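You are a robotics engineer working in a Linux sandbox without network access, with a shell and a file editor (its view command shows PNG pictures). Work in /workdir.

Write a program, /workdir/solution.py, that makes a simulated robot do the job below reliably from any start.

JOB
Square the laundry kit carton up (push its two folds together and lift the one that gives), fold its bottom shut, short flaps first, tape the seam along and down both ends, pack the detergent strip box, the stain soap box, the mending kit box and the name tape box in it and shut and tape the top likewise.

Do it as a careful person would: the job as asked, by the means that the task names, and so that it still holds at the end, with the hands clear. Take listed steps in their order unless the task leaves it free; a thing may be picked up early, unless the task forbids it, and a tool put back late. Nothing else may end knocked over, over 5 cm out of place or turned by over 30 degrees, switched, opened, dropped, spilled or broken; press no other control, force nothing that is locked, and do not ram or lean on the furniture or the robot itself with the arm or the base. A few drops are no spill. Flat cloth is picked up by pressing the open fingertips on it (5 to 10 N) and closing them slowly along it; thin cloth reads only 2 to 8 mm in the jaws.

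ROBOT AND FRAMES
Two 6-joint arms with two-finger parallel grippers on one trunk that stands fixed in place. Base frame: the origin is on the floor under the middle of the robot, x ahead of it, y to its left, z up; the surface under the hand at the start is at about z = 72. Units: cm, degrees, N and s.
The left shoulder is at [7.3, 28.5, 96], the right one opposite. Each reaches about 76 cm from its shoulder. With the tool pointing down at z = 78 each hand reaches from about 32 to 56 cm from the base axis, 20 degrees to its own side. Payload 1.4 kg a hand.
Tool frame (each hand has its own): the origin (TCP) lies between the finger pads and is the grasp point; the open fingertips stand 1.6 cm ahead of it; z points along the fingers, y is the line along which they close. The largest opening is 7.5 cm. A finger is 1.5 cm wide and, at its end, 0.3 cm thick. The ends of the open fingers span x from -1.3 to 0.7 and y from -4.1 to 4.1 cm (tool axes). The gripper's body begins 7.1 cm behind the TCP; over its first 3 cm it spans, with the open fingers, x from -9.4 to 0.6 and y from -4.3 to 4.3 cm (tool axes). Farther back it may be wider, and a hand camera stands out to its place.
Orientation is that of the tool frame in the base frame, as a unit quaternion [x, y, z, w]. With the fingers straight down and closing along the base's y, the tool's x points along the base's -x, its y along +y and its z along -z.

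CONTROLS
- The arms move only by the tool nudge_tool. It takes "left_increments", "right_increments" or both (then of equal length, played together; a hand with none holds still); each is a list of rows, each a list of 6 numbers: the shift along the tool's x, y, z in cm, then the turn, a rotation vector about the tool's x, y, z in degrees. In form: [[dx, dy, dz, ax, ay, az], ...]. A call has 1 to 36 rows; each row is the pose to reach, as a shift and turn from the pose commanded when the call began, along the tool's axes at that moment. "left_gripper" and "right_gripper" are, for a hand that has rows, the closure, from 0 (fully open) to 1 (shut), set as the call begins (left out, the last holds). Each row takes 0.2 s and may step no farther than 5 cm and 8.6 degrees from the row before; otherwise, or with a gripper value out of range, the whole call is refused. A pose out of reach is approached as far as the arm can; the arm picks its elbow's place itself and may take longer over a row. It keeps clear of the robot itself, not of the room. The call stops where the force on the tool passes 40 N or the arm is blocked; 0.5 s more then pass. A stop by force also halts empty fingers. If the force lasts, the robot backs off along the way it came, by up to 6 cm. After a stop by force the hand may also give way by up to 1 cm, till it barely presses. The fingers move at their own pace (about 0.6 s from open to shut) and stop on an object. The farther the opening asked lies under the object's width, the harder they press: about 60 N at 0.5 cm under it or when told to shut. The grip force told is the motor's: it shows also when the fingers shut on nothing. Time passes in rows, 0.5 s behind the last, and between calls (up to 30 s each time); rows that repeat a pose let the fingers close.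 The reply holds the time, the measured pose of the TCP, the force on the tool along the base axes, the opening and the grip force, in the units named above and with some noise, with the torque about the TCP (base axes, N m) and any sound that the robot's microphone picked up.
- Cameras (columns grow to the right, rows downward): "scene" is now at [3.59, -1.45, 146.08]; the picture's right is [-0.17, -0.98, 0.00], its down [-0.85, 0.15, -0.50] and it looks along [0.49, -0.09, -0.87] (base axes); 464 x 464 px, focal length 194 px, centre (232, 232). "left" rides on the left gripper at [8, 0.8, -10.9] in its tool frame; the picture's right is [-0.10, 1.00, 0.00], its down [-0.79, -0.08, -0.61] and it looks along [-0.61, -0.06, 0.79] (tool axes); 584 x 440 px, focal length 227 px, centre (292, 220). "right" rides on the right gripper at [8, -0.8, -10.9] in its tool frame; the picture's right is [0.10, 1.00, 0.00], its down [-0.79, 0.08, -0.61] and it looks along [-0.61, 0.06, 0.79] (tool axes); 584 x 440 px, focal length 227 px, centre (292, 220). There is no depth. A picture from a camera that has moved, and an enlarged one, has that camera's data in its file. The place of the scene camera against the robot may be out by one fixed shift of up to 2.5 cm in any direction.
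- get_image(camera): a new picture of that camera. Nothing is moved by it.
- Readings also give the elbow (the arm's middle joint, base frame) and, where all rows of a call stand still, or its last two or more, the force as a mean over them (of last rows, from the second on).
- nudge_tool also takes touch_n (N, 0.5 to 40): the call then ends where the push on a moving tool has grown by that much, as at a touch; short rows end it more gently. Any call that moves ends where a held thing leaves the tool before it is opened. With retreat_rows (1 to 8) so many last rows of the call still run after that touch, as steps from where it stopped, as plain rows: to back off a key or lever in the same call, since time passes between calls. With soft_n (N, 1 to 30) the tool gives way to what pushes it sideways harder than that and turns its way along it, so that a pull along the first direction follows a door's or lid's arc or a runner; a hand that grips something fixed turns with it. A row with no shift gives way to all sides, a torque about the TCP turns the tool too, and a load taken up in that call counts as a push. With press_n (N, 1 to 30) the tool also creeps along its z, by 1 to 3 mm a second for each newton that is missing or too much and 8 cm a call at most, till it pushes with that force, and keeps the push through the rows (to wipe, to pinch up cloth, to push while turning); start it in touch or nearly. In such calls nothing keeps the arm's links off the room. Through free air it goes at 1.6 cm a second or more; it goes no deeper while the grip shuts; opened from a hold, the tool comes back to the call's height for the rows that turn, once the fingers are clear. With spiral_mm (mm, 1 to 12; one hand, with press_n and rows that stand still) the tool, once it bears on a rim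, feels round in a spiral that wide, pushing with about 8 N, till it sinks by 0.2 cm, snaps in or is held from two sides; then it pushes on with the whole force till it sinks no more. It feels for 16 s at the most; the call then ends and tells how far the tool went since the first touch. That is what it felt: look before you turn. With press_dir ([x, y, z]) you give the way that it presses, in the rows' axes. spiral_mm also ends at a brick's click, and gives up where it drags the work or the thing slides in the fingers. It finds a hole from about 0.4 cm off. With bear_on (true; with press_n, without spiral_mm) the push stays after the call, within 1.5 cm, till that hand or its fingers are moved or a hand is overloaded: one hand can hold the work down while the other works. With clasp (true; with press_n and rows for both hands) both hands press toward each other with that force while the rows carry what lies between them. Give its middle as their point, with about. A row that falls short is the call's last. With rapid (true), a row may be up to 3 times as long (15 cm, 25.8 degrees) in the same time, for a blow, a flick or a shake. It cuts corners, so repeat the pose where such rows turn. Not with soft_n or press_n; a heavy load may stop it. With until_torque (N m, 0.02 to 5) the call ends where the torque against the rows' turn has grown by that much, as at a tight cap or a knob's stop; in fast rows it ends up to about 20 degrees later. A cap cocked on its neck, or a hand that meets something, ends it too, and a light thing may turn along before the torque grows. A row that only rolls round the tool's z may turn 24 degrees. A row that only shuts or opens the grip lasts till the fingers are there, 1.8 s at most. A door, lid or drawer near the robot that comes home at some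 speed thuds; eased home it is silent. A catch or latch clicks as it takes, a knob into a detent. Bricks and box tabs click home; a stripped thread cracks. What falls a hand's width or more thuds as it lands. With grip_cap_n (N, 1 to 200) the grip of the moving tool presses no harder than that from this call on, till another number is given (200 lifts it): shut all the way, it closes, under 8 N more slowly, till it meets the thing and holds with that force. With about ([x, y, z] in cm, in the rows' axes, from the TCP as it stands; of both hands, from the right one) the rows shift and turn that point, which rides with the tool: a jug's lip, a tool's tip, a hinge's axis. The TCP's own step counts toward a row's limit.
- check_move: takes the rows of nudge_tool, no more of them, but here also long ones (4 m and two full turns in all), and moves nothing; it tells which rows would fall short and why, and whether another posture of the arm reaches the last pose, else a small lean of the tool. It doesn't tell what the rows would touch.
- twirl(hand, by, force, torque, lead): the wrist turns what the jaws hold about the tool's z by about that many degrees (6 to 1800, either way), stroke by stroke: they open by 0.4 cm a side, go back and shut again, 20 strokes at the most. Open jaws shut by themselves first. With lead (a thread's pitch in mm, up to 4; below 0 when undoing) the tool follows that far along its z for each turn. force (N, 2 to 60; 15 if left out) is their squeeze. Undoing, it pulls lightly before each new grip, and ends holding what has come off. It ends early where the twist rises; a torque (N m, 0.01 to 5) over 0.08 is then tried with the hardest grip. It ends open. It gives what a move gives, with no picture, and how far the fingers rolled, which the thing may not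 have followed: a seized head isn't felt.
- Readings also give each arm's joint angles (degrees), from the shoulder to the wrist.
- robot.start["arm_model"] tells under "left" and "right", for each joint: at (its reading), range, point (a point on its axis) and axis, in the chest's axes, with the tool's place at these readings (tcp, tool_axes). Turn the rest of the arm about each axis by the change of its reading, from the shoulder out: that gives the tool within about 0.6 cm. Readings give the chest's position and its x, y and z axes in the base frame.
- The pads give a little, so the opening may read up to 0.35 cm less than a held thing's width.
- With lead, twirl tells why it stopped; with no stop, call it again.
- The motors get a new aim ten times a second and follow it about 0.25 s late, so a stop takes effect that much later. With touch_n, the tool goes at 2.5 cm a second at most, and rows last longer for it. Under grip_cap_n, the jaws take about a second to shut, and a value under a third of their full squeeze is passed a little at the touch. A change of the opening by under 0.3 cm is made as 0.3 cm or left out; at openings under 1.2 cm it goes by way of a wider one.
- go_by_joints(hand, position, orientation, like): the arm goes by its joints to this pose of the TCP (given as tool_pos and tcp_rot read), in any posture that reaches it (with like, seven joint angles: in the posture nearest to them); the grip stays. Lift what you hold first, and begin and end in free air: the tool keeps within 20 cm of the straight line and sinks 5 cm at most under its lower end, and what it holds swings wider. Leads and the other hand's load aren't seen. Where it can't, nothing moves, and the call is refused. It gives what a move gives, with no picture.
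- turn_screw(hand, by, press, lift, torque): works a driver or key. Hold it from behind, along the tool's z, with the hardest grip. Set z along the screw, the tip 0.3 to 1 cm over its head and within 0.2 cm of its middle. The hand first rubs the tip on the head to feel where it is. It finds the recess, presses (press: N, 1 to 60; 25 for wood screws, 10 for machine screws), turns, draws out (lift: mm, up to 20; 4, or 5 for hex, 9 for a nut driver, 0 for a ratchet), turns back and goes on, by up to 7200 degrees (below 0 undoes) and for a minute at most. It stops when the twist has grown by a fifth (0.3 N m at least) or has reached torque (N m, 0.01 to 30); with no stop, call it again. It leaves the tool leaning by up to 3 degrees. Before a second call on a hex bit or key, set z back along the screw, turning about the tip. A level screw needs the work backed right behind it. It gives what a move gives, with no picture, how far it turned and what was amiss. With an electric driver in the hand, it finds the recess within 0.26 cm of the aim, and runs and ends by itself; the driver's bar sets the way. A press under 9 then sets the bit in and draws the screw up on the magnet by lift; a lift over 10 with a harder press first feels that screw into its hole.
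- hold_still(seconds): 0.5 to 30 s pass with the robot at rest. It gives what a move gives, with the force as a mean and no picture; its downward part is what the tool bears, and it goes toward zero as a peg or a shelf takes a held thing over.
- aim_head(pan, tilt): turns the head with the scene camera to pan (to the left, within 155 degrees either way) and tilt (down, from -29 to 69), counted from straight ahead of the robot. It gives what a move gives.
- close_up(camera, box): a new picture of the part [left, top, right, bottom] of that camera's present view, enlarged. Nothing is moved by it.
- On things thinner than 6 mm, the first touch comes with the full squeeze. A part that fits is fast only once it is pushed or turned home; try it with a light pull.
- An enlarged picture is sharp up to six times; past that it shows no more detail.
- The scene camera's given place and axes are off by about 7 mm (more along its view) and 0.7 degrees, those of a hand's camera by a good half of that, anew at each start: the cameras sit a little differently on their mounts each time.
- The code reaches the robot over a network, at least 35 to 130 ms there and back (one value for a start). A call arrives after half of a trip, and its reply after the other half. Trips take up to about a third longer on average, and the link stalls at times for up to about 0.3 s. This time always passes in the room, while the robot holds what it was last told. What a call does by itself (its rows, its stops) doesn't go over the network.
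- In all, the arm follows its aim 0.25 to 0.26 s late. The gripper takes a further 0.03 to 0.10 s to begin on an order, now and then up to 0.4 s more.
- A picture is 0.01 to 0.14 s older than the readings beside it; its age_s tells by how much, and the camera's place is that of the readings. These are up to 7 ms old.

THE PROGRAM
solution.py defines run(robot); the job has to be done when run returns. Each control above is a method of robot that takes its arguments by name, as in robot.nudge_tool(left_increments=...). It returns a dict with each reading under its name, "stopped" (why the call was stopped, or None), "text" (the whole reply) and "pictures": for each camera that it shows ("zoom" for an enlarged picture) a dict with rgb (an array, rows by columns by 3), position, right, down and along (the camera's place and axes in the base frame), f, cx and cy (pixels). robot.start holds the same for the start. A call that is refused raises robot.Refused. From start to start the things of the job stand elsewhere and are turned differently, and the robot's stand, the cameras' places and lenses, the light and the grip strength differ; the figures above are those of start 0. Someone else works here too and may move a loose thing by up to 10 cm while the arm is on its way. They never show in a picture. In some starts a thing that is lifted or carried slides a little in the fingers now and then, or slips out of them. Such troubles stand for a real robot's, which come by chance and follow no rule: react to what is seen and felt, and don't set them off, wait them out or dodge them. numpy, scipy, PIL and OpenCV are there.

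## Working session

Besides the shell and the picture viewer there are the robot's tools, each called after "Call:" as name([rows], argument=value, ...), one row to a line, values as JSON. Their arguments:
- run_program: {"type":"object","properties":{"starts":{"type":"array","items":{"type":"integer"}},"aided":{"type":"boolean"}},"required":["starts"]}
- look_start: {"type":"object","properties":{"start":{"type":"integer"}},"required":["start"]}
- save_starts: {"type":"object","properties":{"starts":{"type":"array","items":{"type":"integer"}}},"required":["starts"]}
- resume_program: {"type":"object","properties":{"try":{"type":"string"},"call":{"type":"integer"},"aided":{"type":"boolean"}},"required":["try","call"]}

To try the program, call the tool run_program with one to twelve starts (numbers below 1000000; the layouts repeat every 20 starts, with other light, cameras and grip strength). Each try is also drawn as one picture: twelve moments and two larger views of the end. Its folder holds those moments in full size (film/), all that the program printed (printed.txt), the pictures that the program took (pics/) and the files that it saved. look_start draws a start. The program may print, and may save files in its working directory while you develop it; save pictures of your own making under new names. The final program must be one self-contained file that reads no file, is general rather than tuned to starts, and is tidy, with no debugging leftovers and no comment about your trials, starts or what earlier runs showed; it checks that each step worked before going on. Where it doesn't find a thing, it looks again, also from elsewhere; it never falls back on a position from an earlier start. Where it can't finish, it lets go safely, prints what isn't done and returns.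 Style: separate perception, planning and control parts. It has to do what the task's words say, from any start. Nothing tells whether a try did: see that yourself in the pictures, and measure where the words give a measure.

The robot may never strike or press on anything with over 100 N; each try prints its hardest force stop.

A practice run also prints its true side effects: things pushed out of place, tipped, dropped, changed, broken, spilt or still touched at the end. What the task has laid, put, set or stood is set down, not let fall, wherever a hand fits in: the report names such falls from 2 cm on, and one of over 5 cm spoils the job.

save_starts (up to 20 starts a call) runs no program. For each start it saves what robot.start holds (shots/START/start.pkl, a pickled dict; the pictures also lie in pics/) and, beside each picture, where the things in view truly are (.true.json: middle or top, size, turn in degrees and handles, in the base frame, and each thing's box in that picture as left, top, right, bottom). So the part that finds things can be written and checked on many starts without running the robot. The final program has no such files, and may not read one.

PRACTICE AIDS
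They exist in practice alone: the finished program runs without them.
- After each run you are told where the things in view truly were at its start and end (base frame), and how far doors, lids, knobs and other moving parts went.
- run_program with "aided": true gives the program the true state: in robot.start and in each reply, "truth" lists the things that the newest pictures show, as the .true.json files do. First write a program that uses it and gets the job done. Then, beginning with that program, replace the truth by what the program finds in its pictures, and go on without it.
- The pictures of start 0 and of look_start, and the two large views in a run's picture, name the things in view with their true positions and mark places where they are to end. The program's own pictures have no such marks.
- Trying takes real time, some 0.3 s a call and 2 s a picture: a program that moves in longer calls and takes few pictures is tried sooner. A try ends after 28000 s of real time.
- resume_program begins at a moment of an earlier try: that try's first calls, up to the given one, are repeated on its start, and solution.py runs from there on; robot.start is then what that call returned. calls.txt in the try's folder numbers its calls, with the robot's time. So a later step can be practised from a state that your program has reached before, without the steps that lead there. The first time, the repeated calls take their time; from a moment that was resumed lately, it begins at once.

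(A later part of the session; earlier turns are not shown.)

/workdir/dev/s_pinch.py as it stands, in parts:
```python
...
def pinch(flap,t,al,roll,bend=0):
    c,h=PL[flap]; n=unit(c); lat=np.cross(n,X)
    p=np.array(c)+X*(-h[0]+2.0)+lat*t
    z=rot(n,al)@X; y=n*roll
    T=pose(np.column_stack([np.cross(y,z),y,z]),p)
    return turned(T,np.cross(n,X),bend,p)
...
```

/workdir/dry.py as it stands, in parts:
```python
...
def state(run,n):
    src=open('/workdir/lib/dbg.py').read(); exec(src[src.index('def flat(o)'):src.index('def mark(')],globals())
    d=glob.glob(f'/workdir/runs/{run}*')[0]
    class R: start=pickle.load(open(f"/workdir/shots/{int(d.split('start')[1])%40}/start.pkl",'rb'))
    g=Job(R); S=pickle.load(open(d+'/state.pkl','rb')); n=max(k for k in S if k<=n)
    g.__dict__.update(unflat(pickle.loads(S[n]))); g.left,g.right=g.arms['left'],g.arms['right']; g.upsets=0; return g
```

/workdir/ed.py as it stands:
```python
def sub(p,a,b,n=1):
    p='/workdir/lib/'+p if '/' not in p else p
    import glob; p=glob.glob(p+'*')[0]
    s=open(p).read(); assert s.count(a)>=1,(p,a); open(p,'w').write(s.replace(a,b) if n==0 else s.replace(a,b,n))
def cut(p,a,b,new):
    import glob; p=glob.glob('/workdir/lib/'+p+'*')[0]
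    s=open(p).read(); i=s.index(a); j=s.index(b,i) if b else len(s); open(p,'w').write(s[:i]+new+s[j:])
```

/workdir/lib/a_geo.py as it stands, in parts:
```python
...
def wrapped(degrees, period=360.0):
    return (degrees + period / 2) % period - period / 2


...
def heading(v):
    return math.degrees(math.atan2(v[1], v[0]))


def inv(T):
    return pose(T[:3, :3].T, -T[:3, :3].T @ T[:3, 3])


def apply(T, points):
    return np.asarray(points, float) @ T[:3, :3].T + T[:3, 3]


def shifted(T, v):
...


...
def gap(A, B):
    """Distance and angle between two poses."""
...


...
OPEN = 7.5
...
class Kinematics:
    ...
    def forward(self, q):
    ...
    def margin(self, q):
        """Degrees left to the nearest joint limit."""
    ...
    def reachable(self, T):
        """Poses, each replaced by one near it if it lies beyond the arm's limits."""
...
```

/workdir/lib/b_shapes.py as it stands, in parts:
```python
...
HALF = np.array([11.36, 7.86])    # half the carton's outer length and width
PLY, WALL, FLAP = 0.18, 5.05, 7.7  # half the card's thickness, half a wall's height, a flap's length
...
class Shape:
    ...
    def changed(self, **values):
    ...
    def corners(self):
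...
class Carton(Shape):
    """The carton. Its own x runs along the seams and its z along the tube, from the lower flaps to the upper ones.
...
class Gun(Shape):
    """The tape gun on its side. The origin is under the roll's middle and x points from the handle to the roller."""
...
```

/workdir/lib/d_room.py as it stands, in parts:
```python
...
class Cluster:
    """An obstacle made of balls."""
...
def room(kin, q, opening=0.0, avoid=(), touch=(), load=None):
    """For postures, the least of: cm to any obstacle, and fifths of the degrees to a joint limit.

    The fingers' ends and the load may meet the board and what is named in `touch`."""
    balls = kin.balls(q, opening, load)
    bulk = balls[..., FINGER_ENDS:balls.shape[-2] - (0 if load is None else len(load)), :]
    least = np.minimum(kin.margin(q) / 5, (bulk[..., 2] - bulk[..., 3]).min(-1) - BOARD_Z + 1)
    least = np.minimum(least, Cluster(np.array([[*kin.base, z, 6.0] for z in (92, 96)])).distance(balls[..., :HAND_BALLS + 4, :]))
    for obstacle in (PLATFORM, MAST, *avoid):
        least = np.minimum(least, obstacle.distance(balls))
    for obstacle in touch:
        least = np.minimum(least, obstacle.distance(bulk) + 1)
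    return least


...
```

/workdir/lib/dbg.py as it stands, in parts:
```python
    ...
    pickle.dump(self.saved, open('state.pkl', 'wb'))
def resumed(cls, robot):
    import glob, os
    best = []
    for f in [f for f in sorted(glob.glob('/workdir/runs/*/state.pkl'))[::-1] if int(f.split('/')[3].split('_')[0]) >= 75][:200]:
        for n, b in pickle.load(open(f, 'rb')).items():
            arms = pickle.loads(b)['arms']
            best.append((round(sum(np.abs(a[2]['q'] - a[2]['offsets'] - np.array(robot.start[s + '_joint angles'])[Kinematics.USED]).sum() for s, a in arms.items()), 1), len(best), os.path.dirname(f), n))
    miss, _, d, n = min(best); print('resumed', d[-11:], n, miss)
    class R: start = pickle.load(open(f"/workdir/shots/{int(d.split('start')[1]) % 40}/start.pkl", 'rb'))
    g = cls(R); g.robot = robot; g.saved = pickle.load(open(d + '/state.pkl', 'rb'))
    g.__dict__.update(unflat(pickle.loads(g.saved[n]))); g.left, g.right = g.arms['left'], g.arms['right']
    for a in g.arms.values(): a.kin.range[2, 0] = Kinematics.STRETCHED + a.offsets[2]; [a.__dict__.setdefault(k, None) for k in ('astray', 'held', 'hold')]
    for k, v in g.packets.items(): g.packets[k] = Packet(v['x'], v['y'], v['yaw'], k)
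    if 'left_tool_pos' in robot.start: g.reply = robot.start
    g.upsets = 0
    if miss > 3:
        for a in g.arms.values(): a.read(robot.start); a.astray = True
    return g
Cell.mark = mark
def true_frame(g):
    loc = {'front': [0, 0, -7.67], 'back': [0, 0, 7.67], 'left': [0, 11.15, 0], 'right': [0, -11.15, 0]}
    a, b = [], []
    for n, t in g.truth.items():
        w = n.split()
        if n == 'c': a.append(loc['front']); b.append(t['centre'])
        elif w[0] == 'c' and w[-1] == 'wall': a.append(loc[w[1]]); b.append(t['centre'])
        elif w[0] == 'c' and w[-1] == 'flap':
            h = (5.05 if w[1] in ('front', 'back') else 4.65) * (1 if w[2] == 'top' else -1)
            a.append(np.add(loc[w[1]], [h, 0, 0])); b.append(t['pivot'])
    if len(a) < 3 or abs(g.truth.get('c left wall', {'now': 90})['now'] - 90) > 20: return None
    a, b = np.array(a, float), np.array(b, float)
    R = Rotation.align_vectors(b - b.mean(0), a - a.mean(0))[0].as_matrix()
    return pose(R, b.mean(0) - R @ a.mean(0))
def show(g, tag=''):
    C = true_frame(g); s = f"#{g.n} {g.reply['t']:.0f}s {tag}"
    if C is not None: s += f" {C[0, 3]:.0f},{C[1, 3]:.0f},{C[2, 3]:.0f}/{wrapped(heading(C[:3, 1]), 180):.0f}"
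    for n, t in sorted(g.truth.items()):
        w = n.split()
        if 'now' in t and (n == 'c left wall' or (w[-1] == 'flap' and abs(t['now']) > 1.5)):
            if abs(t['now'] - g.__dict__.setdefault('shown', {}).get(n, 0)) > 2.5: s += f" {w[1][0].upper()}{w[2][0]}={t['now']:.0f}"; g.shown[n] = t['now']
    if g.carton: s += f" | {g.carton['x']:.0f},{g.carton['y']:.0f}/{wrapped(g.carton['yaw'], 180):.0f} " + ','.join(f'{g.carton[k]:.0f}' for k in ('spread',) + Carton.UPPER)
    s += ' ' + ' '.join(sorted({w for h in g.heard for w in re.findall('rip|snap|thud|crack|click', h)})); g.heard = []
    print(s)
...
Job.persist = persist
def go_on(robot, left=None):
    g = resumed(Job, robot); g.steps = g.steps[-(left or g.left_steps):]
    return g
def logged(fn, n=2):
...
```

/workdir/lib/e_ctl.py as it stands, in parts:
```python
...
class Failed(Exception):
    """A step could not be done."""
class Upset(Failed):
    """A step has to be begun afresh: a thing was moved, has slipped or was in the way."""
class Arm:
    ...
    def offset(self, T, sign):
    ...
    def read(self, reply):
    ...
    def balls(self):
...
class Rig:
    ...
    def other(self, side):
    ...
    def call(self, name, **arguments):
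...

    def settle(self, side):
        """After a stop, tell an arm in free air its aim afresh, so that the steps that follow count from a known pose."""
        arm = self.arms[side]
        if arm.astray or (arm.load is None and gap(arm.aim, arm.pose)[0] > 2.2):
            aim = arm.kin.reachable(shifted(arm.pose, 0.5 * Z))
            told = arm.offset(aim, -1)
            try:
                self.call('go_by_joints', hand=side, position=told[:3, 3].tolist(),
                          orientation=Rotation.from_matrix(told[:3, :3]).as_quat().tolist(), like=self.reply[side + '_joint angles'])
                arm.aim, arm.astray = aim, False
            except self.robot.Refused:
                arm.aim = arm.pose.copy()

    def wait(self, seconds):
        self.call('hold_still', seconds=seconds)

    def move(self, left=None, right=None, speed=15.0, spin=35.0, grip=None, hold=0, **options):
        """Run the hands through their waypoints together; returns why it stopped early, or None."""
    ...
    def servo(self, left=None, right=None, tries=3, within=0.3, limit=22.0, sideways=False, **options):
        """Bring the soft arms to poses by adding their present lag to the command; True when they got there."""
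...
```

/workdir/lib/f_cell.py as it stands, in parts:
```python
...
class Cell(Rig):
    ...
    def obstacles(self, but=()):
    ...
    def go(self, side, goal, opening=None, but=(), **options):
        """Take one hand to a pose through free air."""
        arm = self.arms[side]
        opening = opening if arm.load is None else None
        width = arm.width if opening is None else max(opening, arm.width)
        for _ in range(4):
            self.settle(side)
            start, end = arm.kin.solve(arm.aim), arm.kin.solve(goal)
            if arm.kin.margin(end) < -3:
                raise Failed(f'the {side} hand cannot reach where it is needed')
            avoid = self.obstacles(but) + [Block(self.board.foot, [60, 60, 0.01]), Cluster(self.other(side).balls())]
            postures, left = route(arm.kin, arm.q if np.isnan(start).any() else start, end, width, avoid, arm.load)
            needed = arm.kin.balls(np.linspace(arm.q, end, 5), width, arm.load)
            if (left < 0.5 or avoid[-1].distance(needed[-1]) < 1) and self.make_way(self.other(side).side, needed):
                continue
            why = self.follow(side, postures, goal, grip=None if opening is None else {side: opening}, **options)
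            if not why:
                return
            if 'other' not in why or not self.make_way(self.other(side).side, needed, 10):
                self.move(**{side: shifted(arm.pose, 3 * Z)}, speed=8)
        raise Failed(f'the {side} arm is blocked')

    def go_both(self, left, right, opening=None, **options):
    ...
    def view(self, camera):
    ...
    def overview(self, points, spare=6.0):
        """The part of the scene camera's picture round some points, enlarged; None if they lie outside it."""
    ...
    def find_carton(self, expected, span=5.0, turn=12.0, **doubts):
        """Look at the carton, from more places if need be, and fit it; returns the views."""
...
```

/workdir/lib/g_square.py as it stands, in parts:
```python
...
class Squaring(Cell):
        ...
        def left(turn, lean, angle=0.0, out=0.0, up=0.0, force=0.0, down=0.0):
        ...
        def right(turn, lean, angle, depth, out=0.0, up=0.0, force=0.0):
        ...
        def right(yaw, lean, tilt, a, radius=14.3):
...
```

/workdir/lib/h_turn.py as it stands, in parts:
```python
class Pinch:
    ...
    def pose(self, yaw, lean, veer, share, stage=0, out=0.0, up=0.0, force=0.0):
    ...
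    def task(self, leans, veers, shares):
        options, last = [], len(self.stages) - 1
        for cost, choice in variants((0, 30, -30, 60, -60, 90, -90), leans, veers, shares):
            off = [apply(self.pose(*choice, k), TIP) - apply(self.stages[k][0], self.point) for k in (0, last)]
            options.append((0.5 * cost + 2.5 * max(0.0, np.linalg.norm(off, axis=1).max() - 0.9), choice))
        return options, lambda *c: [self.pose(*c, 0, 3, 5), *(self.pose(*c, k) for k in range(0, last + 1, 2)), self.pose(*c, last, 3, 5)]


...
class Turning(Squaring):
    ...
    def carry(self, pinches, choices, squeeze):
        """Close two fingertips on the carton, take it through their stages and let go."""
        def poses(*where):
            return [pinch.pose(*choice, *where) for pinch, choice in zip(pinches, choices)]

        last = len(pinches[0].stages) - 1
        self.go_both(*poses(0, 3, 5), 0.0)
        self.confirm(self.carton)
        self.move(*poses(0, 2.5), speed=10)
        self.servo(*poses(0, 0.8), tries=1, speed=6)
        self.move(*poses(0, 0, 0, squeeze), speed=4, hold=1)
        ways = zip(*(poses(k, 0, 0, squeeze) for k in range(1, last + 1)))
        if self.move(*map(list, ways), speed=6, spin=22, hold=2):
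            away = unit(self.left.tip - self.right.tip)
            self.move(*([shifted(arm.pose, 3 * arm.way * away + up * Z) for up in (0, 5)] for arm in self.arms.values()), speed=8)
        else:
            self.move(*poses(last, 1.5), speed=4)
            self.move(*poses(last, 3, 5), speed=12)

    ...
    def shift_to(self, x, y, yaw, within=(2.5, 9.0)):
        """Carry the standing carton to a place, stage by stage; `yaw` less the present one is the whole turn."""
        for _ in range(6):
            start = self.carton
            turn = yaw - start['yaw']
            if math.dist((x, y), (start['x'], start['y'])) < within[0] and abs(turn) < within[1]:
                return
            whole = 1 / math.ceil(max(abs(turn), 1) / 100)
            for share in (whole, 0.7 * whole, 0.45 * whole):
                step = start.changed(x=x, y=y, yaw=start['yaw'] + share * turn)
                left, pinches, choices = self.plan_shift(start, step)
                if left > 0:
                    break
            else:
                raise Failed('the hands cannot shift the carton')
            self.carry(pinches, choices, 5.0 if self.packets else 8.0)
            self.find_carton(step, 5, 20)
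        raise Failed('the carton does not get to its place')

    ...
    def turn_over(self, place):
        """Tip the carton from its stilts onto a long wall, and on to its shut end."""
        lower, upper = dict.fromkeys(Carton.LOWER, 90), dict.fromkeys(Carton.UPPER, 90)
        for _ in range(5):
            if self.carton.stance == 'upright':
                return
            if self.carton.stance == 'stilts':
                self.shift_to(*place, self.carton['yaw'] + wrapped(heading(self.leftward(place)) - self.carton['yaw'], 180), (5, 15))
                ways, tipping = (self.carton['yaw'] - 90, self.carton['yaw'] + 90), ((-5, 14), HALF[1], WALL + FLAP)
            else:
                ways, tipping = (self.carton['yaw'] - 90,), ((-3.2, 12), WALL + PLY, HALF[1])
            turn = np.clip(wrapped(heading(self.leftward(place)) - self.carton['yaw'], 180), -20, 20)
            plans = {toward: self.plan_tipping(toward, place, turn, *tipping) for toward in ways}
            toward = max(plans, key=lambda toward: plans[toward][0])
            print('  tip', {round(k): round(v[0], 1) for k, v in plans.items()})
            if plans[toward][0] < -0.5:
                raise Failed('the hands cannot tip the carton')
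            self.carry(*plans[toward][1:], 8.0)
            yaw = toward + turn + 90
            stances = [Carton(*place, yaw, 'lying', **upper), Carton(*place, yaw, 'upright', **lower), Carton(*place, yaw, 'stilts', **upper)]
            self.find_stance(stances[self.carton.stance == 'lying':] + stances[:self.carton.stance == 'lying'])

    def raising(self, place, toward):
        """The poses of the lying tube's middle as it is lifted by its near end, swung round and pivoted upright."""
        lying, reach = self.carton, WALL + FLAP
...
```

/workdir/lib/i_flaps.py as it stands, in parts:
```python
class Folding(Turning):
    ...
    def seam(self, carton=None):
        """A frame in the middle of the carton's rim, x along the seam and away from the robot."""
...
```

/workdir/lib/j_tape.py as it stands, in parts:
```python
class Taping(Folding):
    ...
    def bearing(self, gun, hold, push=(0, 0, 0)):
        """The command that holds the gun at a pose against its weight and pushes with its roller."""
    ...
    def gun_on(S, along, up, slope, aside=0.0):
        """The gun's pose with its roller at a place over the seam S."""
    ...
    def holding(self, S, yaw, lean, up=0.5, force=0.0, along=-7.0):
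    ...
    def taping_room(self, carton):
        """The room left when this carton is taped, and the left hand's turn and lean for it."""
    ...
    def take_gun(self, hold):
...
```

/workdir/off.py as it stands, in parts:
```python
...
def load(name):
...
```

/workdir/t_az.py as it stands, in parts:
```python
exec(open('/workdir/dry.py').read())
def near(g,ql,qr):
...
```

```bash
cd /workdir; for s in 23 25; do echo "== $s"; awk '/fill/{n++} n{print}' runs/105_start$s/log.txt | cut -c1-150 | grep -v "limit\|inside\|pair -99" | tail -n 34; done; for s in 22 23 26 27; do echo "== $s"; awk '{print} /tape_e/{exit}' runs/105_start$s/log.txt | cut -c1-170 | grep -v "pair -99"; done
```

```text
== 23
  fill left 38 -5 -26
#517 1086s shift_ 37,-5,78/-33 | 38,-5/-34 90,0,0,0,0 
#547 1136s open_w 37,-5,78/-34 Bt=-20 Ft=-16 Lt=-32 Rt=-31 | 38,-5/-35 90,-30,-21,-30,-15 
  pack deter 1.4 (0, 0, 18, -7)
  stow [ 0.  18.  18.   3.8] depth 0.0
#569 1176s pack 37,-5,78/-34 | 38,-5/-35 90,-30,-21,-30,-15 
  fit stain  0.48 2 1
  fit stain  0.33 2 0
  pack stain 1.6 (0, -1.3, 6, 0)
  confirm stain soap box 0.68 0.68 [0.5 0. ] 2
  stow [-1.3  6.  18.   2.2] depth 0.1
#589 1214s pack 37,-5,78/-34 | 38,-5/-35 90,-30,-21,-30,-15 
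  pack mendi 1.5 (0, -2.6, 24, 7)
  confirm mending kit box 0.53 0.78 [1.  6.5] 2
  stow [-2.6 12.  13.   3.8] depth 0.2
#609 1250s pack 37,-5,78/-34 | 38,-5/-35 90,-30,-21,-30,-15 
  pack name  3.8 (0, -1.3, 12, 0)
  confirm name tape box 0.51 0.78 [1. 0.] 2
  stow [-1.3 12.  13.   3.8] depth 0.0
#629 1287s pack 37,-5,78/-34 | 38,-5/-35 90,-30,-21,-30,-15 
  confirm carton 0.73 0.72 [0.5 4. ] 3
  confirm carton 0.61 0.65 [0.5 3. ] 3
  confirm carton 0.46 0.46 [0. 0.] 3
#777 1678s <lambd 37,-4,78/-34 Bt=53 Ft=53 Lt=100 Rt=89 | 38,-4/-35 90,90,50,90,53 
  tape 37 -8 -50 4.0 [ 42. -46.  31.]
  taped True 1.0
#829 1786s tape_e 35,-8,78/-46 Bt=90 Ft=90 | 36,-8/-47 90,90,90,90,90 rip snap
  pair 0.5 ((-30, 38, -30, 0.3), (-90, 28, -30, 0.3))
#898 L p=40.5,-1.7,79.7 c=40.5,-1.7,79.7 F=-1,0,1 R p=30.4,-14.8,80.5 c=30.4,-14.8,80.5 F=-0,-1,0 Bb=90 Bt=90 Fb=90 Ft=90 Lb=96 Lt=100 Rt=90  STOP in 
#919 1938s tape_e 35,-7,78/-32 | 35,-7/-34 90,90,90,90,90 
Stopped: the carton does not get to its place. Not done: tape the top; put the tape gun back.
== 25
#451 892s pack 39,-6,78/-34 Rb=90 | 39,-5/-32 90,-34,-12,-30,-24 
  fit stain  0.36 2 1
  fit stain  0.41 2 0
  pack stain 2.2 (0, 0, 12, 7)
  confirm stain soap box 0.66 0.68 [0.2 0. ] 3
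  stow [ 0.  12.  18.   2.2] depth 0.2
#473 930s pack 39,-6,78/-34 | 39,-5/-32 90,-34,-12,-30,-24 
  pack mendi 0.6 (0, -2.6, 30, 0)
  confirm mending kit box 0.75 0.72 [0.5 0. ] 3
  stow [-2.6 18.   8.   3.8] depth -0.0
#495 966s pack 39,-6,78/-35 | 39,-5/-32 90,-34,-12,-30,-24 
  pack name  0.6 (0, -2.6, 12, 7)
  stow [-2.6 12.   8.   3.8] depth -0.2
#517 1004s pack 39,-6,78/-35 | 39,-5/-32 90,-34,-12,-30,-24 
  confirm carton 0.72 0.72 [0. 2.] 3
#618 1288s <lambd 38,-5,78/-34 Bt=53 Ft=53 Lb=90 Lt=105 Rt=89 | 39,-4/-34 90,90,51,90,52 
  tape 40 -8 -66 3.3 [ 46. -48.  35.]
  pair 0.9 ((-90, 28, 0, 0.9), (60, 50, -30, 0.3))
  confirm tape gun 0.58 0.6 [0.5 0.2] 2
  fit carton 0.4 3 
  taped True 1.0
the tape does not lie as it should; trying again
  pair 0.3 ((60, 28, -30, 0.6), (0, 28, -30, 0.9))
  confirm tape gun 0.55 0.55 [0.5 0.2] 2
  taped True 1.0
#749 1557s tape_e 40,-9,78/-65 Bt=90 Ft=90 | 40,-8/-65 90,90,90,90,90 rip snap
  pair 0.8 ((-30, 50, 30, 0.3), (-60, 28, 0, 0.3))
  confirm tape gun 0.5 0.54 [0.5 0.3] 2
  fit carton 0.37 3 
  fit carton 0.47 6 
  taped True 0.92
#836 1727s tape_e 34,2,78/-64 | 35,4/-72 90,90,90,90,90 rip snap
  confirm tape gun 0.66 0.67 [1.7 3.2] 2
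#853 1759s <lambd 34,2,78/-64 | 35,4/-72 90,90,90,90,90 
== 22
#24 57s begin | 36,-10/89 2,0,0,0,0 
#60 148s square 38,-7,81/85 Lw=91 | 39,-8/84 92,0,0,0,0 
  stand right 1.1 [ -0.  50.  -1.  44. -80.] 2.4
#76 189s stand 36,-6,86/12 Bb=-12 | 37,-7/11 89,0,0,0,0 
  confirm carton 0.67 0.69 [0.5 2. ] 3
#190 389s <lambd 36,-7,86/-17 Bb=54 Fb=54 Lb=101 Rb=100 | 36,-7/-18 90,90,52,90,53 
  tape 37 -8 -42 4.0 [ 39. -41.  31.]
  confirm tape gun 0.73 0.73 [0.  0.2] 3
  taped True 1.0
#263 533s tape_e 36,-8,86/-39 Bb=91 Fb=91 | 37,-9/-40 90,90,90,90,90 rip snap
== 23
#23 50s begin | 39,-15/89 2,0,0,0,0 
#55 125s square 39,-6,81/86 Lw=92 | 40,-6/85 92,0,0,0,0 
  stand right 1.0 [ -0.  50.  -1.  37. -80.] 2.5
#72 163s stand 36,-7,86/12 Bb=-9 | 36,-7/11 90,0,0,0,0 
  confirm carton 0.71 0.71 [2.  5.3] 3
  confirm carton 0.58 0.85 [1.9 8.3] 3
  confirm carton 0.7 0.72 [0.5 3. ] 3
  confirm carton 0.48 0.5 [1.1 6. ] 3
  confirm carton 0.7 0.73 [0.5 3. ] 3
  confirm carton 0.47 0.48 [0.5 2. ] 3
  confirm carton 0.69 0.73 [0.5 3. ] 3
  confirm carton 0.46 0.49 [1.1 6. ] 3
#281 621s <lambd 34,-6,86/-26 Bb=54 Fb=54 Lb=99 Lw=87 Rb=97 | 35,-6/-26 90,90,54,90,54 
  tape 37 -8 -42 3.2 [ 42. -46.  31.]
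  confirm tape gun 0.74 0.75 [0.5 3. ] 3
  taped True 1.0
#355 768s tape_e 36,-8,86/-40 Bb=90 Fb=90 | 37,-8/-41 90,90,90,90,90 rip snap
== 26
#24 60s begin | 36,-16/-90 2,0,0,0,0 
#58 143s square 39,-9,81/88 Lw=92 | 39,-8/89 93,0,0,0,0 
  stand right 1.4 [ -0.  35.  -1.  37. -72.] 0.5
#75 179s stand 37,-13,86/16 Bb=-13 Lw=85 | 37,-12/18 94,0,0,0,0 
  confirm carton 0.63 0.89 [0.9 6.3] 3
  confirm carton 0.63 0.7 [1.4 4.3] 3
  confirm carton 0.52 0.55 [0.2 2.3] 3
  confirm carton 0.53 0.57 [0. 2.] 3
#266 586s <lambd 37,-16,86/-27 Bb=54 Fb=54 Lb=99 Rb=96 | 37,-15/-25 90,90,53,90,53 
  tape 37 -14 -42 4.0 [ 37. -50.  16.]
  confirm tape gun 0.74 0.79 [0.5 0.2] 2
  taped True 1.0
#333 722s tape_e 36,-15,86/-43 Bb=90 Fb=90 | 37,-14/-41 90,90,90,90,90 rip snap
== 27
#24 62s begin | 35,-11/88 2,0,0,0,0 
#56 142s square 38,-7,81/84 Lw=92 | 39,-7/84 92,0,0,0,0 
  stand right 1.3 [  3.  50.  -1.  37. -80.] 2.2
#73 184s stand 35,-8,86/12 Bb=-10 | 36,-8/12 89,0,0,0,0 
#144 346s <lambd 36,-8,86/-14 Bb=53 Fb=54 Lb=97 Rb=99 | 37,-9/-14 90,90,53,90,53 
  tape 36 -9 -42 4.0 [ 39. -42.  31.]
  confirm tape gun 0.61 0.67 [0.5 3.3] 2
  taped True 1.0
#213 493s tape_e 35,-9,86/-40 Bb=91 Fb=91 | 36,-9/-40 90,90,90,90,90 rip snap
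```

```bash
cd /workdir; cat > tr.py <<'EOF'
import pickle,glob,sys
exec(open('/workdir/dry.py').read())
src=open('/workdir/lib/dbg.py').read(); exec(src[src.index('def true_frame'):src.index('def show')])
run,a,b=sys.argv[1],int(sys.argv[2]),int(sys.argv[3]); last=None
for f in sorted(glob.glob(f'/workdir/runs/{run}*/v*s.pkl'),key=lambda f:int(f.split('/v')[-1][:-5])):
    n=int(f.split('/v')[-1][:-5])
    if a<=n<=b:
        d=pickle.load(open(f,'rb'))
        class G: truth=d['truth']
        C=true_frame(G); c=d['carton']
        if C is None: continue
        fl=' '.join(f"{k.split()[1][0].upper()}{k.split()[2][0]}{t['now']:.0f}" for k,t in sorted(G.truth.items()) if k.endswith('flap') and ('top' in k)==(C[2,0]>.5)) if len(sys.argv)>4 else ''
        s=f"{C[0,3]:.1f},{C[1,3]:.1f},{C[2,3]:.0f}/{wrapped(heading(C[:3,1]),180):.0f} {fl} | {c[1][:3]} "+','.join(f'{c[0][k]:.0f}' for k in ('x','y'))+f"/{wrapped(c[0]['yaw'],180):.0f} "+(','.join(f'{c[0][k]:.0f}' for k in ('spread',)+Carton.UPPER) if fl else '')
        if s!=last: print(n,s)
        last=s
EOF
python3 tr.py 105_start23 829 919; echo; python3 tr.py 105_start25 618 853; echo; python3 tr.py 105_start23 72 281 f; sed -n '/^#213/,/^#454/p' runs/105_start27/log.txt | cut -c1-150 | grep -v "pair -99"
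```

```text
832 35.4,-7.6,78/-46  | upr 36,-8/-47 
842 35.9,-8.1,78/67  | upr 37,-8/41 
848 35.9,-8.1,78/68  | upr 36,-8/66 
859 34.8,-8.4,78/37  | upr 37,-8/8 
863 34.8,-8.4,78/37  | upr 35,-9/36 
873 35.3,-7.3,78/-23  | upr 37,-8/-50 
877 35.3,-7.3,78/-23  | upr 36,-7/-25 
887 35.0,-7.4,78/-32  | upr 37,-8/-50 
892 35.0,-7.4,78/-32  | upr 36,-7/-34 
903 34.5,-7.4,78/-28  | upr 37,-8/-50 
907 34.5,-7.4,78/-27  | upr 35,-7/-29 
917 34.9,-7.2,78/-32  | upr 37,-8/-50 

621 38.4,-4.7,78/-34  | upr 39,-4/-34 
633 41.7,-5.8,78/-57  | upr 40,-8/-66 
637 41.7,-5.9,78/-57  | upr 42,-6/-57 
648 39.8,-7.7,78/-64  | upr 40,-8/-66 
652 39.8,-7.7,78/-64  | upr 40,-7/-64 
685 37.3,2.2,78/-70  | upr 40,-7/-64 
690 37.3,2.4,78/-70  | upr 40,-7/-64 
697 37.3,2.4,78/-70  | upr 37,3/-70 
711 39.6,-8.7,78/-66  | upr 40,-8/-66 
715 39.6,-8.6,78/-66  | upr 40,-8/-66 
747 39.6,-8.6,78/-65  | upr 40,-8/-66 
751 39.6,-8.7,78/-66  | upr 40,-8/-65 
761 39.5,-8.7,78/30  | upr 40,-8/24 
765 39.5,-8.6,78/30  | upr 40,-8/30 
776 39.2,-8.7,78/-57  | upr 40,-8/-66 
780 39.2,-8.6,78/-57  | upr 40,-8/-57 
790 39.6,-8.8,78/-65  | upr 40,-8/-66 
794 39.6,-8.8,78/-65  | upr 40,-9/-65 
826 35.3,2.9,78/-72  | upr 40,-9/-65 
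834 33.7,2.3,78/-64  | upr 40,-9/-65 

75 35.8,-7.1,86/12 Bb-9 Fb0 Lb0 Rb-0 | sti 36,-7/11 90,0,0,0,0
85 35.2,-7.8,86/-20 Bb-9 Fb0 Lb0 Rb-0 | sti 37,-8/-26 90,0,0,0,0
90 35.2,-7.9,86/-20 Bb-9 Fb0 Lb0 Rb-0 | sti 34,-8/-15 90,0,0,0,0
102 35.4,-7.7,86/-25 Bb-19 Fb-16 Lb0 Rb-0 | sti 34,-8/-15 90,0,-12,0,-12
120 33.8,-7.1,86/-25 Bb-18 Fb-16 Lb99 Rb97 | sti 34,-8/-15 90,0,-12,0,-12
125 33.8,-7.1,86/-25 Bb-18 Fb-16 Lb99 Rb97 | sti 35,-7/-27 88,90,-19,90,-14
141 33.8,-7.0,86/-24 Bb54 Fb54 Lb99 Rb97 | sti 35,-7/-27 88,90,-19,90,-14
146 33.8,-7.0,86/-24 Bb54 Fb54 Lb99 Rb97 | sti 34,-7/-25 90,-8,53,90,55
156 33.8,-7.0,86/-24 Bb54 Fb54 Lb99 Rb97 | sti 34,-7/-25 90,-8,-12,90,-12
169 33.9,-6.7,86/-25 Bb54 Fb53 Lb99 Rb97 | sti 34,-7/-25 90,-8,-12,90,-12
173 33.9,-6.7,86/-25 Bb54 Fb53 Lb99 Rb97 | sti 35,-7/-26 90,90,53,90,53
187 33.9,-6.8,86/-25 Bb54 Fb54 Lb99 Rb97 | sti 35,-7/-26 90,90,53,90,53
192 33.9,-6.8,86/-25 Bb54 Fb54 Lb99 Rb97 | sti 34,-7/-26 90,-8,53,90,54
202 33.9,-6.7,86/-25 Bb54 Fb54 Lb99 Rb97 | sti 34,-7/-26 90,-8,-12,90,-12
215 34.0,-6.6,86/-26 Bb54 Fb54 Lb99 Rb97 | sti 34,-7/-26 90,-8,-12,90,-12
219 34.0,-6.6,86/-26 Bb54 Fb54 Lb99 Rb97 | sti 35,-6/-26 91,90,53,90,54
233 34.0,-6.6,86/-25 Bb54 Fb54 Lb99 Rb97 | sti 35,-6/-26 91,90,53,90,54
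238 34.0,-6.6,86/-25 Bb54 Fb54 Lb99 Rb97 | sti 35,-7/-26 90,-8,53,90,54
248 34.0,-6.6,86/-26 Bb54 Fb54 Lb99 Rb97 | sti 35,-7/-26 90,-8,-12,90,-12
261 34.2,-6.4,86/-26 Bb54 Fb54 Lb99 Rb97 | sti 35,-7/-26 90,-8,-12,90,-12
265 34.1,-6.4,86/-26 Bb54 Fb54 Lb99 Rb97 | sti 35,-7/-26 92,90,55,90,59
279 34.1,-6.5,86/-26 Bb54 Fb54 Lb99 Rb97 | sti 35,-7/-26 92,90,55,90,59
#213 493s tape_e 35,-9,86/-40 Bb=91 Fb=91 | 36,-9/-40 90,90,90,90,90 rip snap
  confirm tape gun 0.53 0.61 [0.5 3.3] 2
  taped False 0.75
the tape does not lie as it should; trying again
  confirm tape gun 0.53 0.61 [0.5 3.3] 2
  taped True 0.75
the tape does not lie as it should; trying again
  confirm tape gun 0.53 0.61 [0.5 3.3] 2
  taped True 0.83
the tape does not lie as it should; trying again
  confirm tape gun 0.54 0.62 [0.5 3.3] 2
the tape gun has slipped out of the fingers; trying again
  confirm tape gun 0.42 0.51 [0.5 3.3] 2
  taped True 1.0
#454 1006s tape_e 36,-11,86/-37 | 37,-11/-37 90,90,90,90,90 rip snap
```

```bash
cd /workdir; python3 sh.py 105_start25 5 330 68[5-7] 82[6-8] 83[4-6] 85[0-3]; cp v/m.png v/a.png; ls runs/105_start27/v[23]*.png | sed 's/.*\/v//;s/.png//' | tr '\n' ' '
```

```text
211s 212l 213r 216s 217l 218r 226s 227l 228r 231s 232l 233r 241s 242l 243r 245s 246l 247r 251r 253l 254r 278s 279l 280r 285s 286l 287r 289s 290l 291r 295r 297l 298r 322s 323l 324r 329s 330l 331r 333s 334l 335r 339r 341l 342r 366s 367l 368r 373s 374l 375r 377s 378l 379r 383r 385l 386r 399s 
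```

View /workdir/v/a.png

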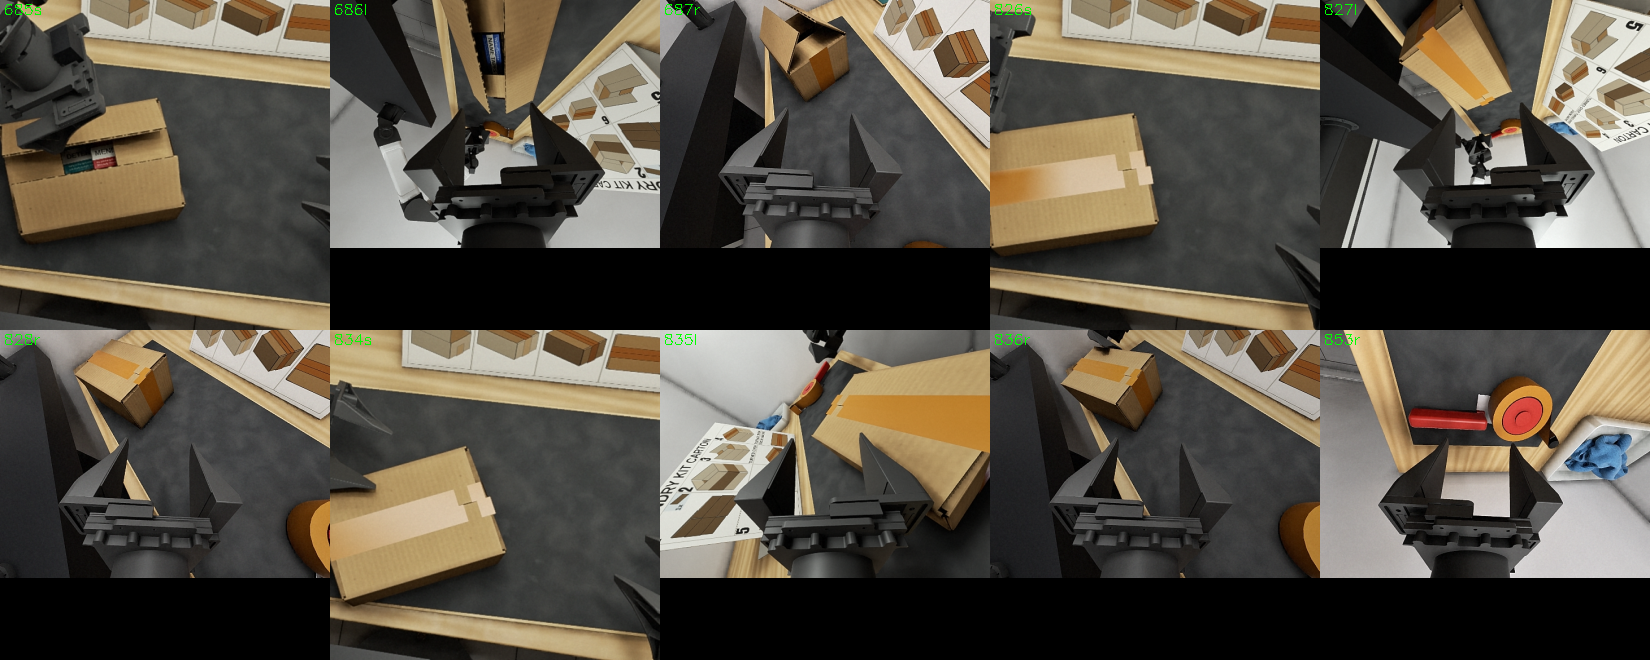

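```bash
cd /workdir; python3 sh.py 105_start27 5 330 278 279 280 322 324 366 368 399 452 454
```

```text
(no output)
```

View /workdir/v/m.png

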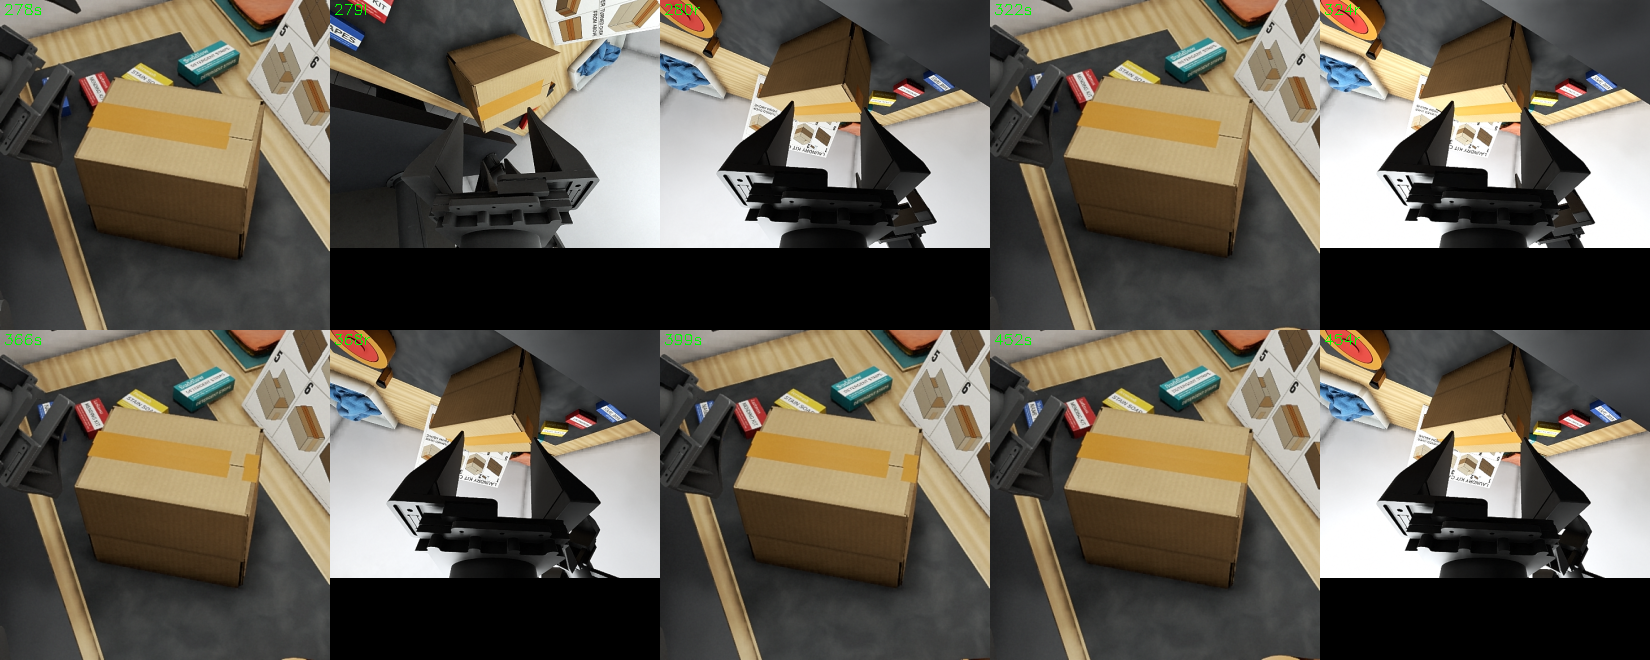

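```bash
cd /workdir; ls *.md *.txt notes* 2>/dev/null; grep -l "snap" runs/*/printed.txt | tr '\n' ' '; for f in $(grep -l "snap" runs/*/printed.txt | tail -n 4); do echo $f; grep -B3 -A1 "snap" $f | cut -c1-170 | head -12; done; grep -i "snap\|rip" runs/105_start27/calls.txt | head -3
```

```text
runs/058_start18/printed.txt runs/059_start18/printed.txt runs/061_start18/printed.txt runs/062_start18/printed.txt runs/087_start37/printed.txt runs/103_start21/printed.txt runs/105_start21/printed.txt runs/062_start18/printed.txt
4 5.5 n=120 roller [ 3.85 -0.14  0.06] th=62 C[-0.  0.] tip-0  f[-0.9 -3.6 -0.2] 
3 6.5 n=121 roller [ 3.01 -0.22  0.07] th=61 C[-0.  0.] tip-0  f[-1.2 -3.9 -1.1] rip
2 7.5 n=122 roller [ 1.85 -0.22  0.06] th=62 C[-0.  0.] tip-0  f[-1.3 -3.9 -0.9] rip
up n=123 roller [ 2.07  0.24 13.44] th=62 C[-0.  0.] tip-0  f[ 0.2 -2.4  2.3] snap
wall
runs/087_start37/printed.txt
#182 L p=-11.0,0.1,6.9 c=-11.0,-0.0,7.0 F=-0,0,0 w=7.51 C=-0.1,0.7/2  
#183 L p=-21.9,21.6,2.5 c=-22.1,21.4,2.4 F=1,1,-1 w=7.51 C=-0.1,0.6/1  
#184 R p=-6.2,0.5,1.1 c=-8.5,0.2,-0.3 F=2,-1,2 w=2.19 C=-0.1,0.7/1 rip, rip, rip 
#185 R p=-5.0,0.1,14.3 c=-3.9,0.6,15.6 F=1,-1,-5 w=2.19 C=-0.1,0.7/1 snap 
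[('red tape gun', {'centre': [29.4, -0.9, 119.2], 'yaw': -43.0, 'tilt': 89, 'foot_top_z': [103.2, 135.3], 'handles': [[24.2, 3.8, 125.6]]})]
runs/103_start21/printed.txt
#399 869s tape_e 34,-11,86/-60 Bb=90 Fb=91 Lw=87 | 35,-11/-58 90,90,87,90,70 rip snap
Stopped: it went wrong too often. Not done: tape the bottom; turn the carton over; pack the four boxes; fold the top shut; tape the top; put the tape 
runs/105_start21/printed.txt
#747 1549s tape_e 33,-10,78/-56 | 34,-9/-56 90,90,90,90,90 rip snap
#766 1576s <lambd 33,-10,78/-56 | 34,-9/-56 90,90,90,90,90 
```

```bash
cd /workdir; cat > e1.py <<'EOF'
from ed import *
sub('d_', '''    least = np.minimum(kin.margin(q) / 5, (bulk''', '''    limits = np.minimum(kin.margin(q), 70 - np.abs(np.nan_to_num(q)[..., 4] - kin.STRAIGHT[4]))
    least = np.minimum(limits / 5, (bulk''')
sub('d_', "fifths of the degrees to a joint limit.", "fifths of the degrees to a joint limit or to the wrist's dead point.")
cut('e_', "    def settle(self, side):", "    def wait(", '''    def jump(self, side, aim):
        """Send an arm in free air to a near pose by its joints; False if that is refused."""
        arm = self.arms[side]
        told = arm.offset(aim, -1)
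        try:
            self.call('go_by_joints', hand=side, position=told[:3, 3].tolist(),
                      orientation=Rotation.from_matrix(told[:3, :3]).as_quat().tolist(), like=self.reply[side + '_joint angles'])
        except self.robot.Refused:
            return False
        arm.aim, arm.astray = aim, False
        return True

    def settle(self, side):
        """After a stop, tell an arm in free air its aim afresh, so that the steps that follow count from a known pose."""
        arm = self.arms[side]
        if arm.astray or (arm.load is None and gap(arm.aim, arm.pose)[0] > 2.2):
            if not self.jump(side, arm.kin.reachable(shifted(arm.pose, 0.5 * Z))):
                arm.aim = arm.pose.copy()

''')
sub('f_', '''                self.move(**{side: shifted(arm.pose, 3 * Z)}, speed=8)
        raise Failed(f'the {side} arm is blocked')
''', '''                if self.move(**{side: shifted(arm.pose, 3 * Z)}, speed=8):
                    self.get_free(side)
        raise Upset(f'the {side} arm is blocked')

    def get_free(self, side):
        """Take an arm that cannot go on to a near posture with more room."""
        arm = self.arms[side]
        q = arm.q + np.random.default_rng(self.upsets).normal(size=(600, 6)) * [8, 8, 10, 12, 14, 10]
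        free = room(arm.kin, q, arm.width, self.obstacles() + [Cluster(self.other(side).balls())], load=arm.load)
        sinking = np.maximum(arm.pose[2, 3] - arm.kin.forward(q)[:, 2, 3], 0)
        for i in np.argsort(0.03 * np.abs(q - arm.q).sum(1) + sinking - np.minimum(free, 4))[:6]:
            if self.jump(side, arm.kin.forward(q[i])):
                return
''')
sub('h_', '''        return options, lambda *c: [self.pose(*c, 0, 3, 5), *(self.pose(*c, k) for k in range(0, last + 1, 2)), self.pose(*c, last, 3, 5)]''',
'''        return options, lambda *c: [self.pose(*c, 0, 3, 5), *(self.pose(*c, k, 0, 0, 7) for k in range(0, last + 1, 2)), self.pose(*c, last, 3, 5)]''')
sub('h_', '''        self.move(*poses(0, 0, 0, squeeze), speed=4, hold=1)
        ways = zip(*(poses(k, 0, 0, squeeze) for k in range(1, last + 1)))
''', '''        asked = squeeze
        for attempt in range(4):
            self.move(*poses(0, 0, 0, asked), speed=4, hold=3)
            felt = np.mean([pinch.arm.force @ pinch.normal for pinch in pinches])
            print('  pinch', round(asked, 1), round(felt, 1), round(np.linalg.norm(self.left.tip - self.right.tip), 1))
            if felt > 0.8 * squeeze or attempt == 3:
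                break
            asked += min(squeeze - felt + 1, 5.0)
        ways = zip(*(poses(k, 0, 0, asked) for k in range(1, last + 1)))
''')
sub('h_', "        for _ in range(5):\n            if self.carton.stance == 'upright':\n                return\n", "        for _ in range(4):\n            if self.carton.stance == 'upright':\n                return\n")
sub('h_', "((-3.2, 12), WALL + PLY, HALF[1])", "((-3.3, 8), WALL + PLY, HALF[1])")
sub('h_', '''stances[:self.carton.stance == 'lying'])
''', '''stances[:self.carton.stance == 'lying'])
        if self.carton.stance != 'upright':
            raise Upset('the carton has not turned over')
''')
sub('h_', "self.carry(*plans[toward][1:], 8.0)", "self.carry(*plans[toward][1:], 9.0)")
sub('h_', "5.0 if self.packets else 8.0)", "5.0 if self.packets else 9.0)")
sub('h_', "        for _ in range(6):\n            start = self.carton", "        for _ in range(7):\n            start = self.carton")
sub('h_', "raise Failed('the carton does not get to its place')", "raise Upset('the carton does not get to its place')")
EOF
python3 e1.py
cat > lib/x3.py <<'EOF'
def run(robot):
    g=go_on(robot,6)
    def lay(self, rack):
        S, (_, choice) = self.seam(), self.taping_room(self.carton)
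        def roller(*steps):
            return [self.bearing(self.gun_on(S, *step[:3]), self.WORKING, S[:3, :3] @ (step[3], 0, step[4])) for step in steps]
        self.go('left', self.holding(S, *choice, 9), OPEN)
        self.servo(self.holding(S, *choice, 5.5), tries=1)
        self.move([self.holding(S, *choice, 2), self.holding(S, *choice, 0.5, 8), self.holding(S, *choice, 0.5, 18)], speed=4, hold=1)
        self.left.busy, self.carton = True, self.carton.changed(**dict.fromkeys(Carton.UPPER, 90))
        self.take_gun(self.WORKING); print('gun', self.right.held.values, self.truth.get('red tape gun'))
        self.go('right', *roller(self.STRIP[0]), speed=15); self.view('right')
        self.move(right=roller(self.STRIP[1]), speed=8, hold=2)
        P=np.array(self.STRIP,float)
        for i,n in ((1,1),(2,2),(3,2),(4,2),(5,2),(6,1)):
            for k in range(n):
                st=P[i]+(P[i+1]-P[i])*(k+1)/n; self.heard=[]
                self.move(right=roller(st), speed=3, hold=2); a=self.right; G=inv(S)@a.pose@inv(self.WORKING)
                print(self.n, st[:3], 'roller', apply(G,Gun.ROLLER), round(math.degrees(math.asin(-G[2,0]))), 'F', (S[:3,:3].T@a.force).round(), self.heard)
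                if i in (3,4,5): self.overview(self.carton.corners(),4); self.view('right')
        print(self.truth.get('red tape gun'), apply(a.pose@inv(self.WORKING),[[0,0,2.9],Gun.HANDLE]))
    logged(lambda: (g.shift_to(g.carton['x'],g.carton['y'],g.carton['yaw']-180), lay(g,None)), 22)
EOF
./mkj x3; grep -n "^#213" runs/105_start27/log.txt; python3 tr.py 105_start27 213 250
```

```text
9:#213 493s tape_e 35,-9,86/-40 Bb=91 Fb=91 | 36,-9/-40 90,90,90,90,90 rip snap
216 35.1,-8.7,86/-40  | sti 36,-9/-40 
226 35.2,-8.7,86/50  | sti 36,-9/49 
231 35.2,-8.7,86/50  | sti 36,-9/51 
241 34.9,-9.0,86/-39  | sti 36,-9/-42 
245 34.9,-9.0,86/-39  | sti 36,-9/-38 
```

```bash
cd /workdir; cat > e1.py <<'EOF'
from ed import *
sub('dbg', "def resumed(cls, robot):", "def resumed(cls, robot, run='', at=None):")
sub('dbg', "sorted(glob.glob('/workdir/runs/*/state.pkl'))", "sorted(glob.glob(f'/workdir/runs/{run}*/state.pkl'))")
sub('dbg', "            arms = pickle.loads(b)['arms']\n", "            if at and n != at: continue\n            arms = pickle.loads(b)['arms']\n")
sub('dbg', "def go_on(robot, left=None):\n    g = resumed(Job, robot)", "def go_on(robot, left=None, run='', at=None):\n    g = resumed(Job, robot, run, at)")
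sub('x3', "go_on(robot,6)", "go_on(robot,6,'105_start27',213)")
sub('x3', "g.shift_to(g.carton['x'],g.carton['y'],g.carton['yaw']-180)", "g.find_carton(g.carton)")
EOF
python3 e1.py; ./mkj x3
```

```text
(no output)
```

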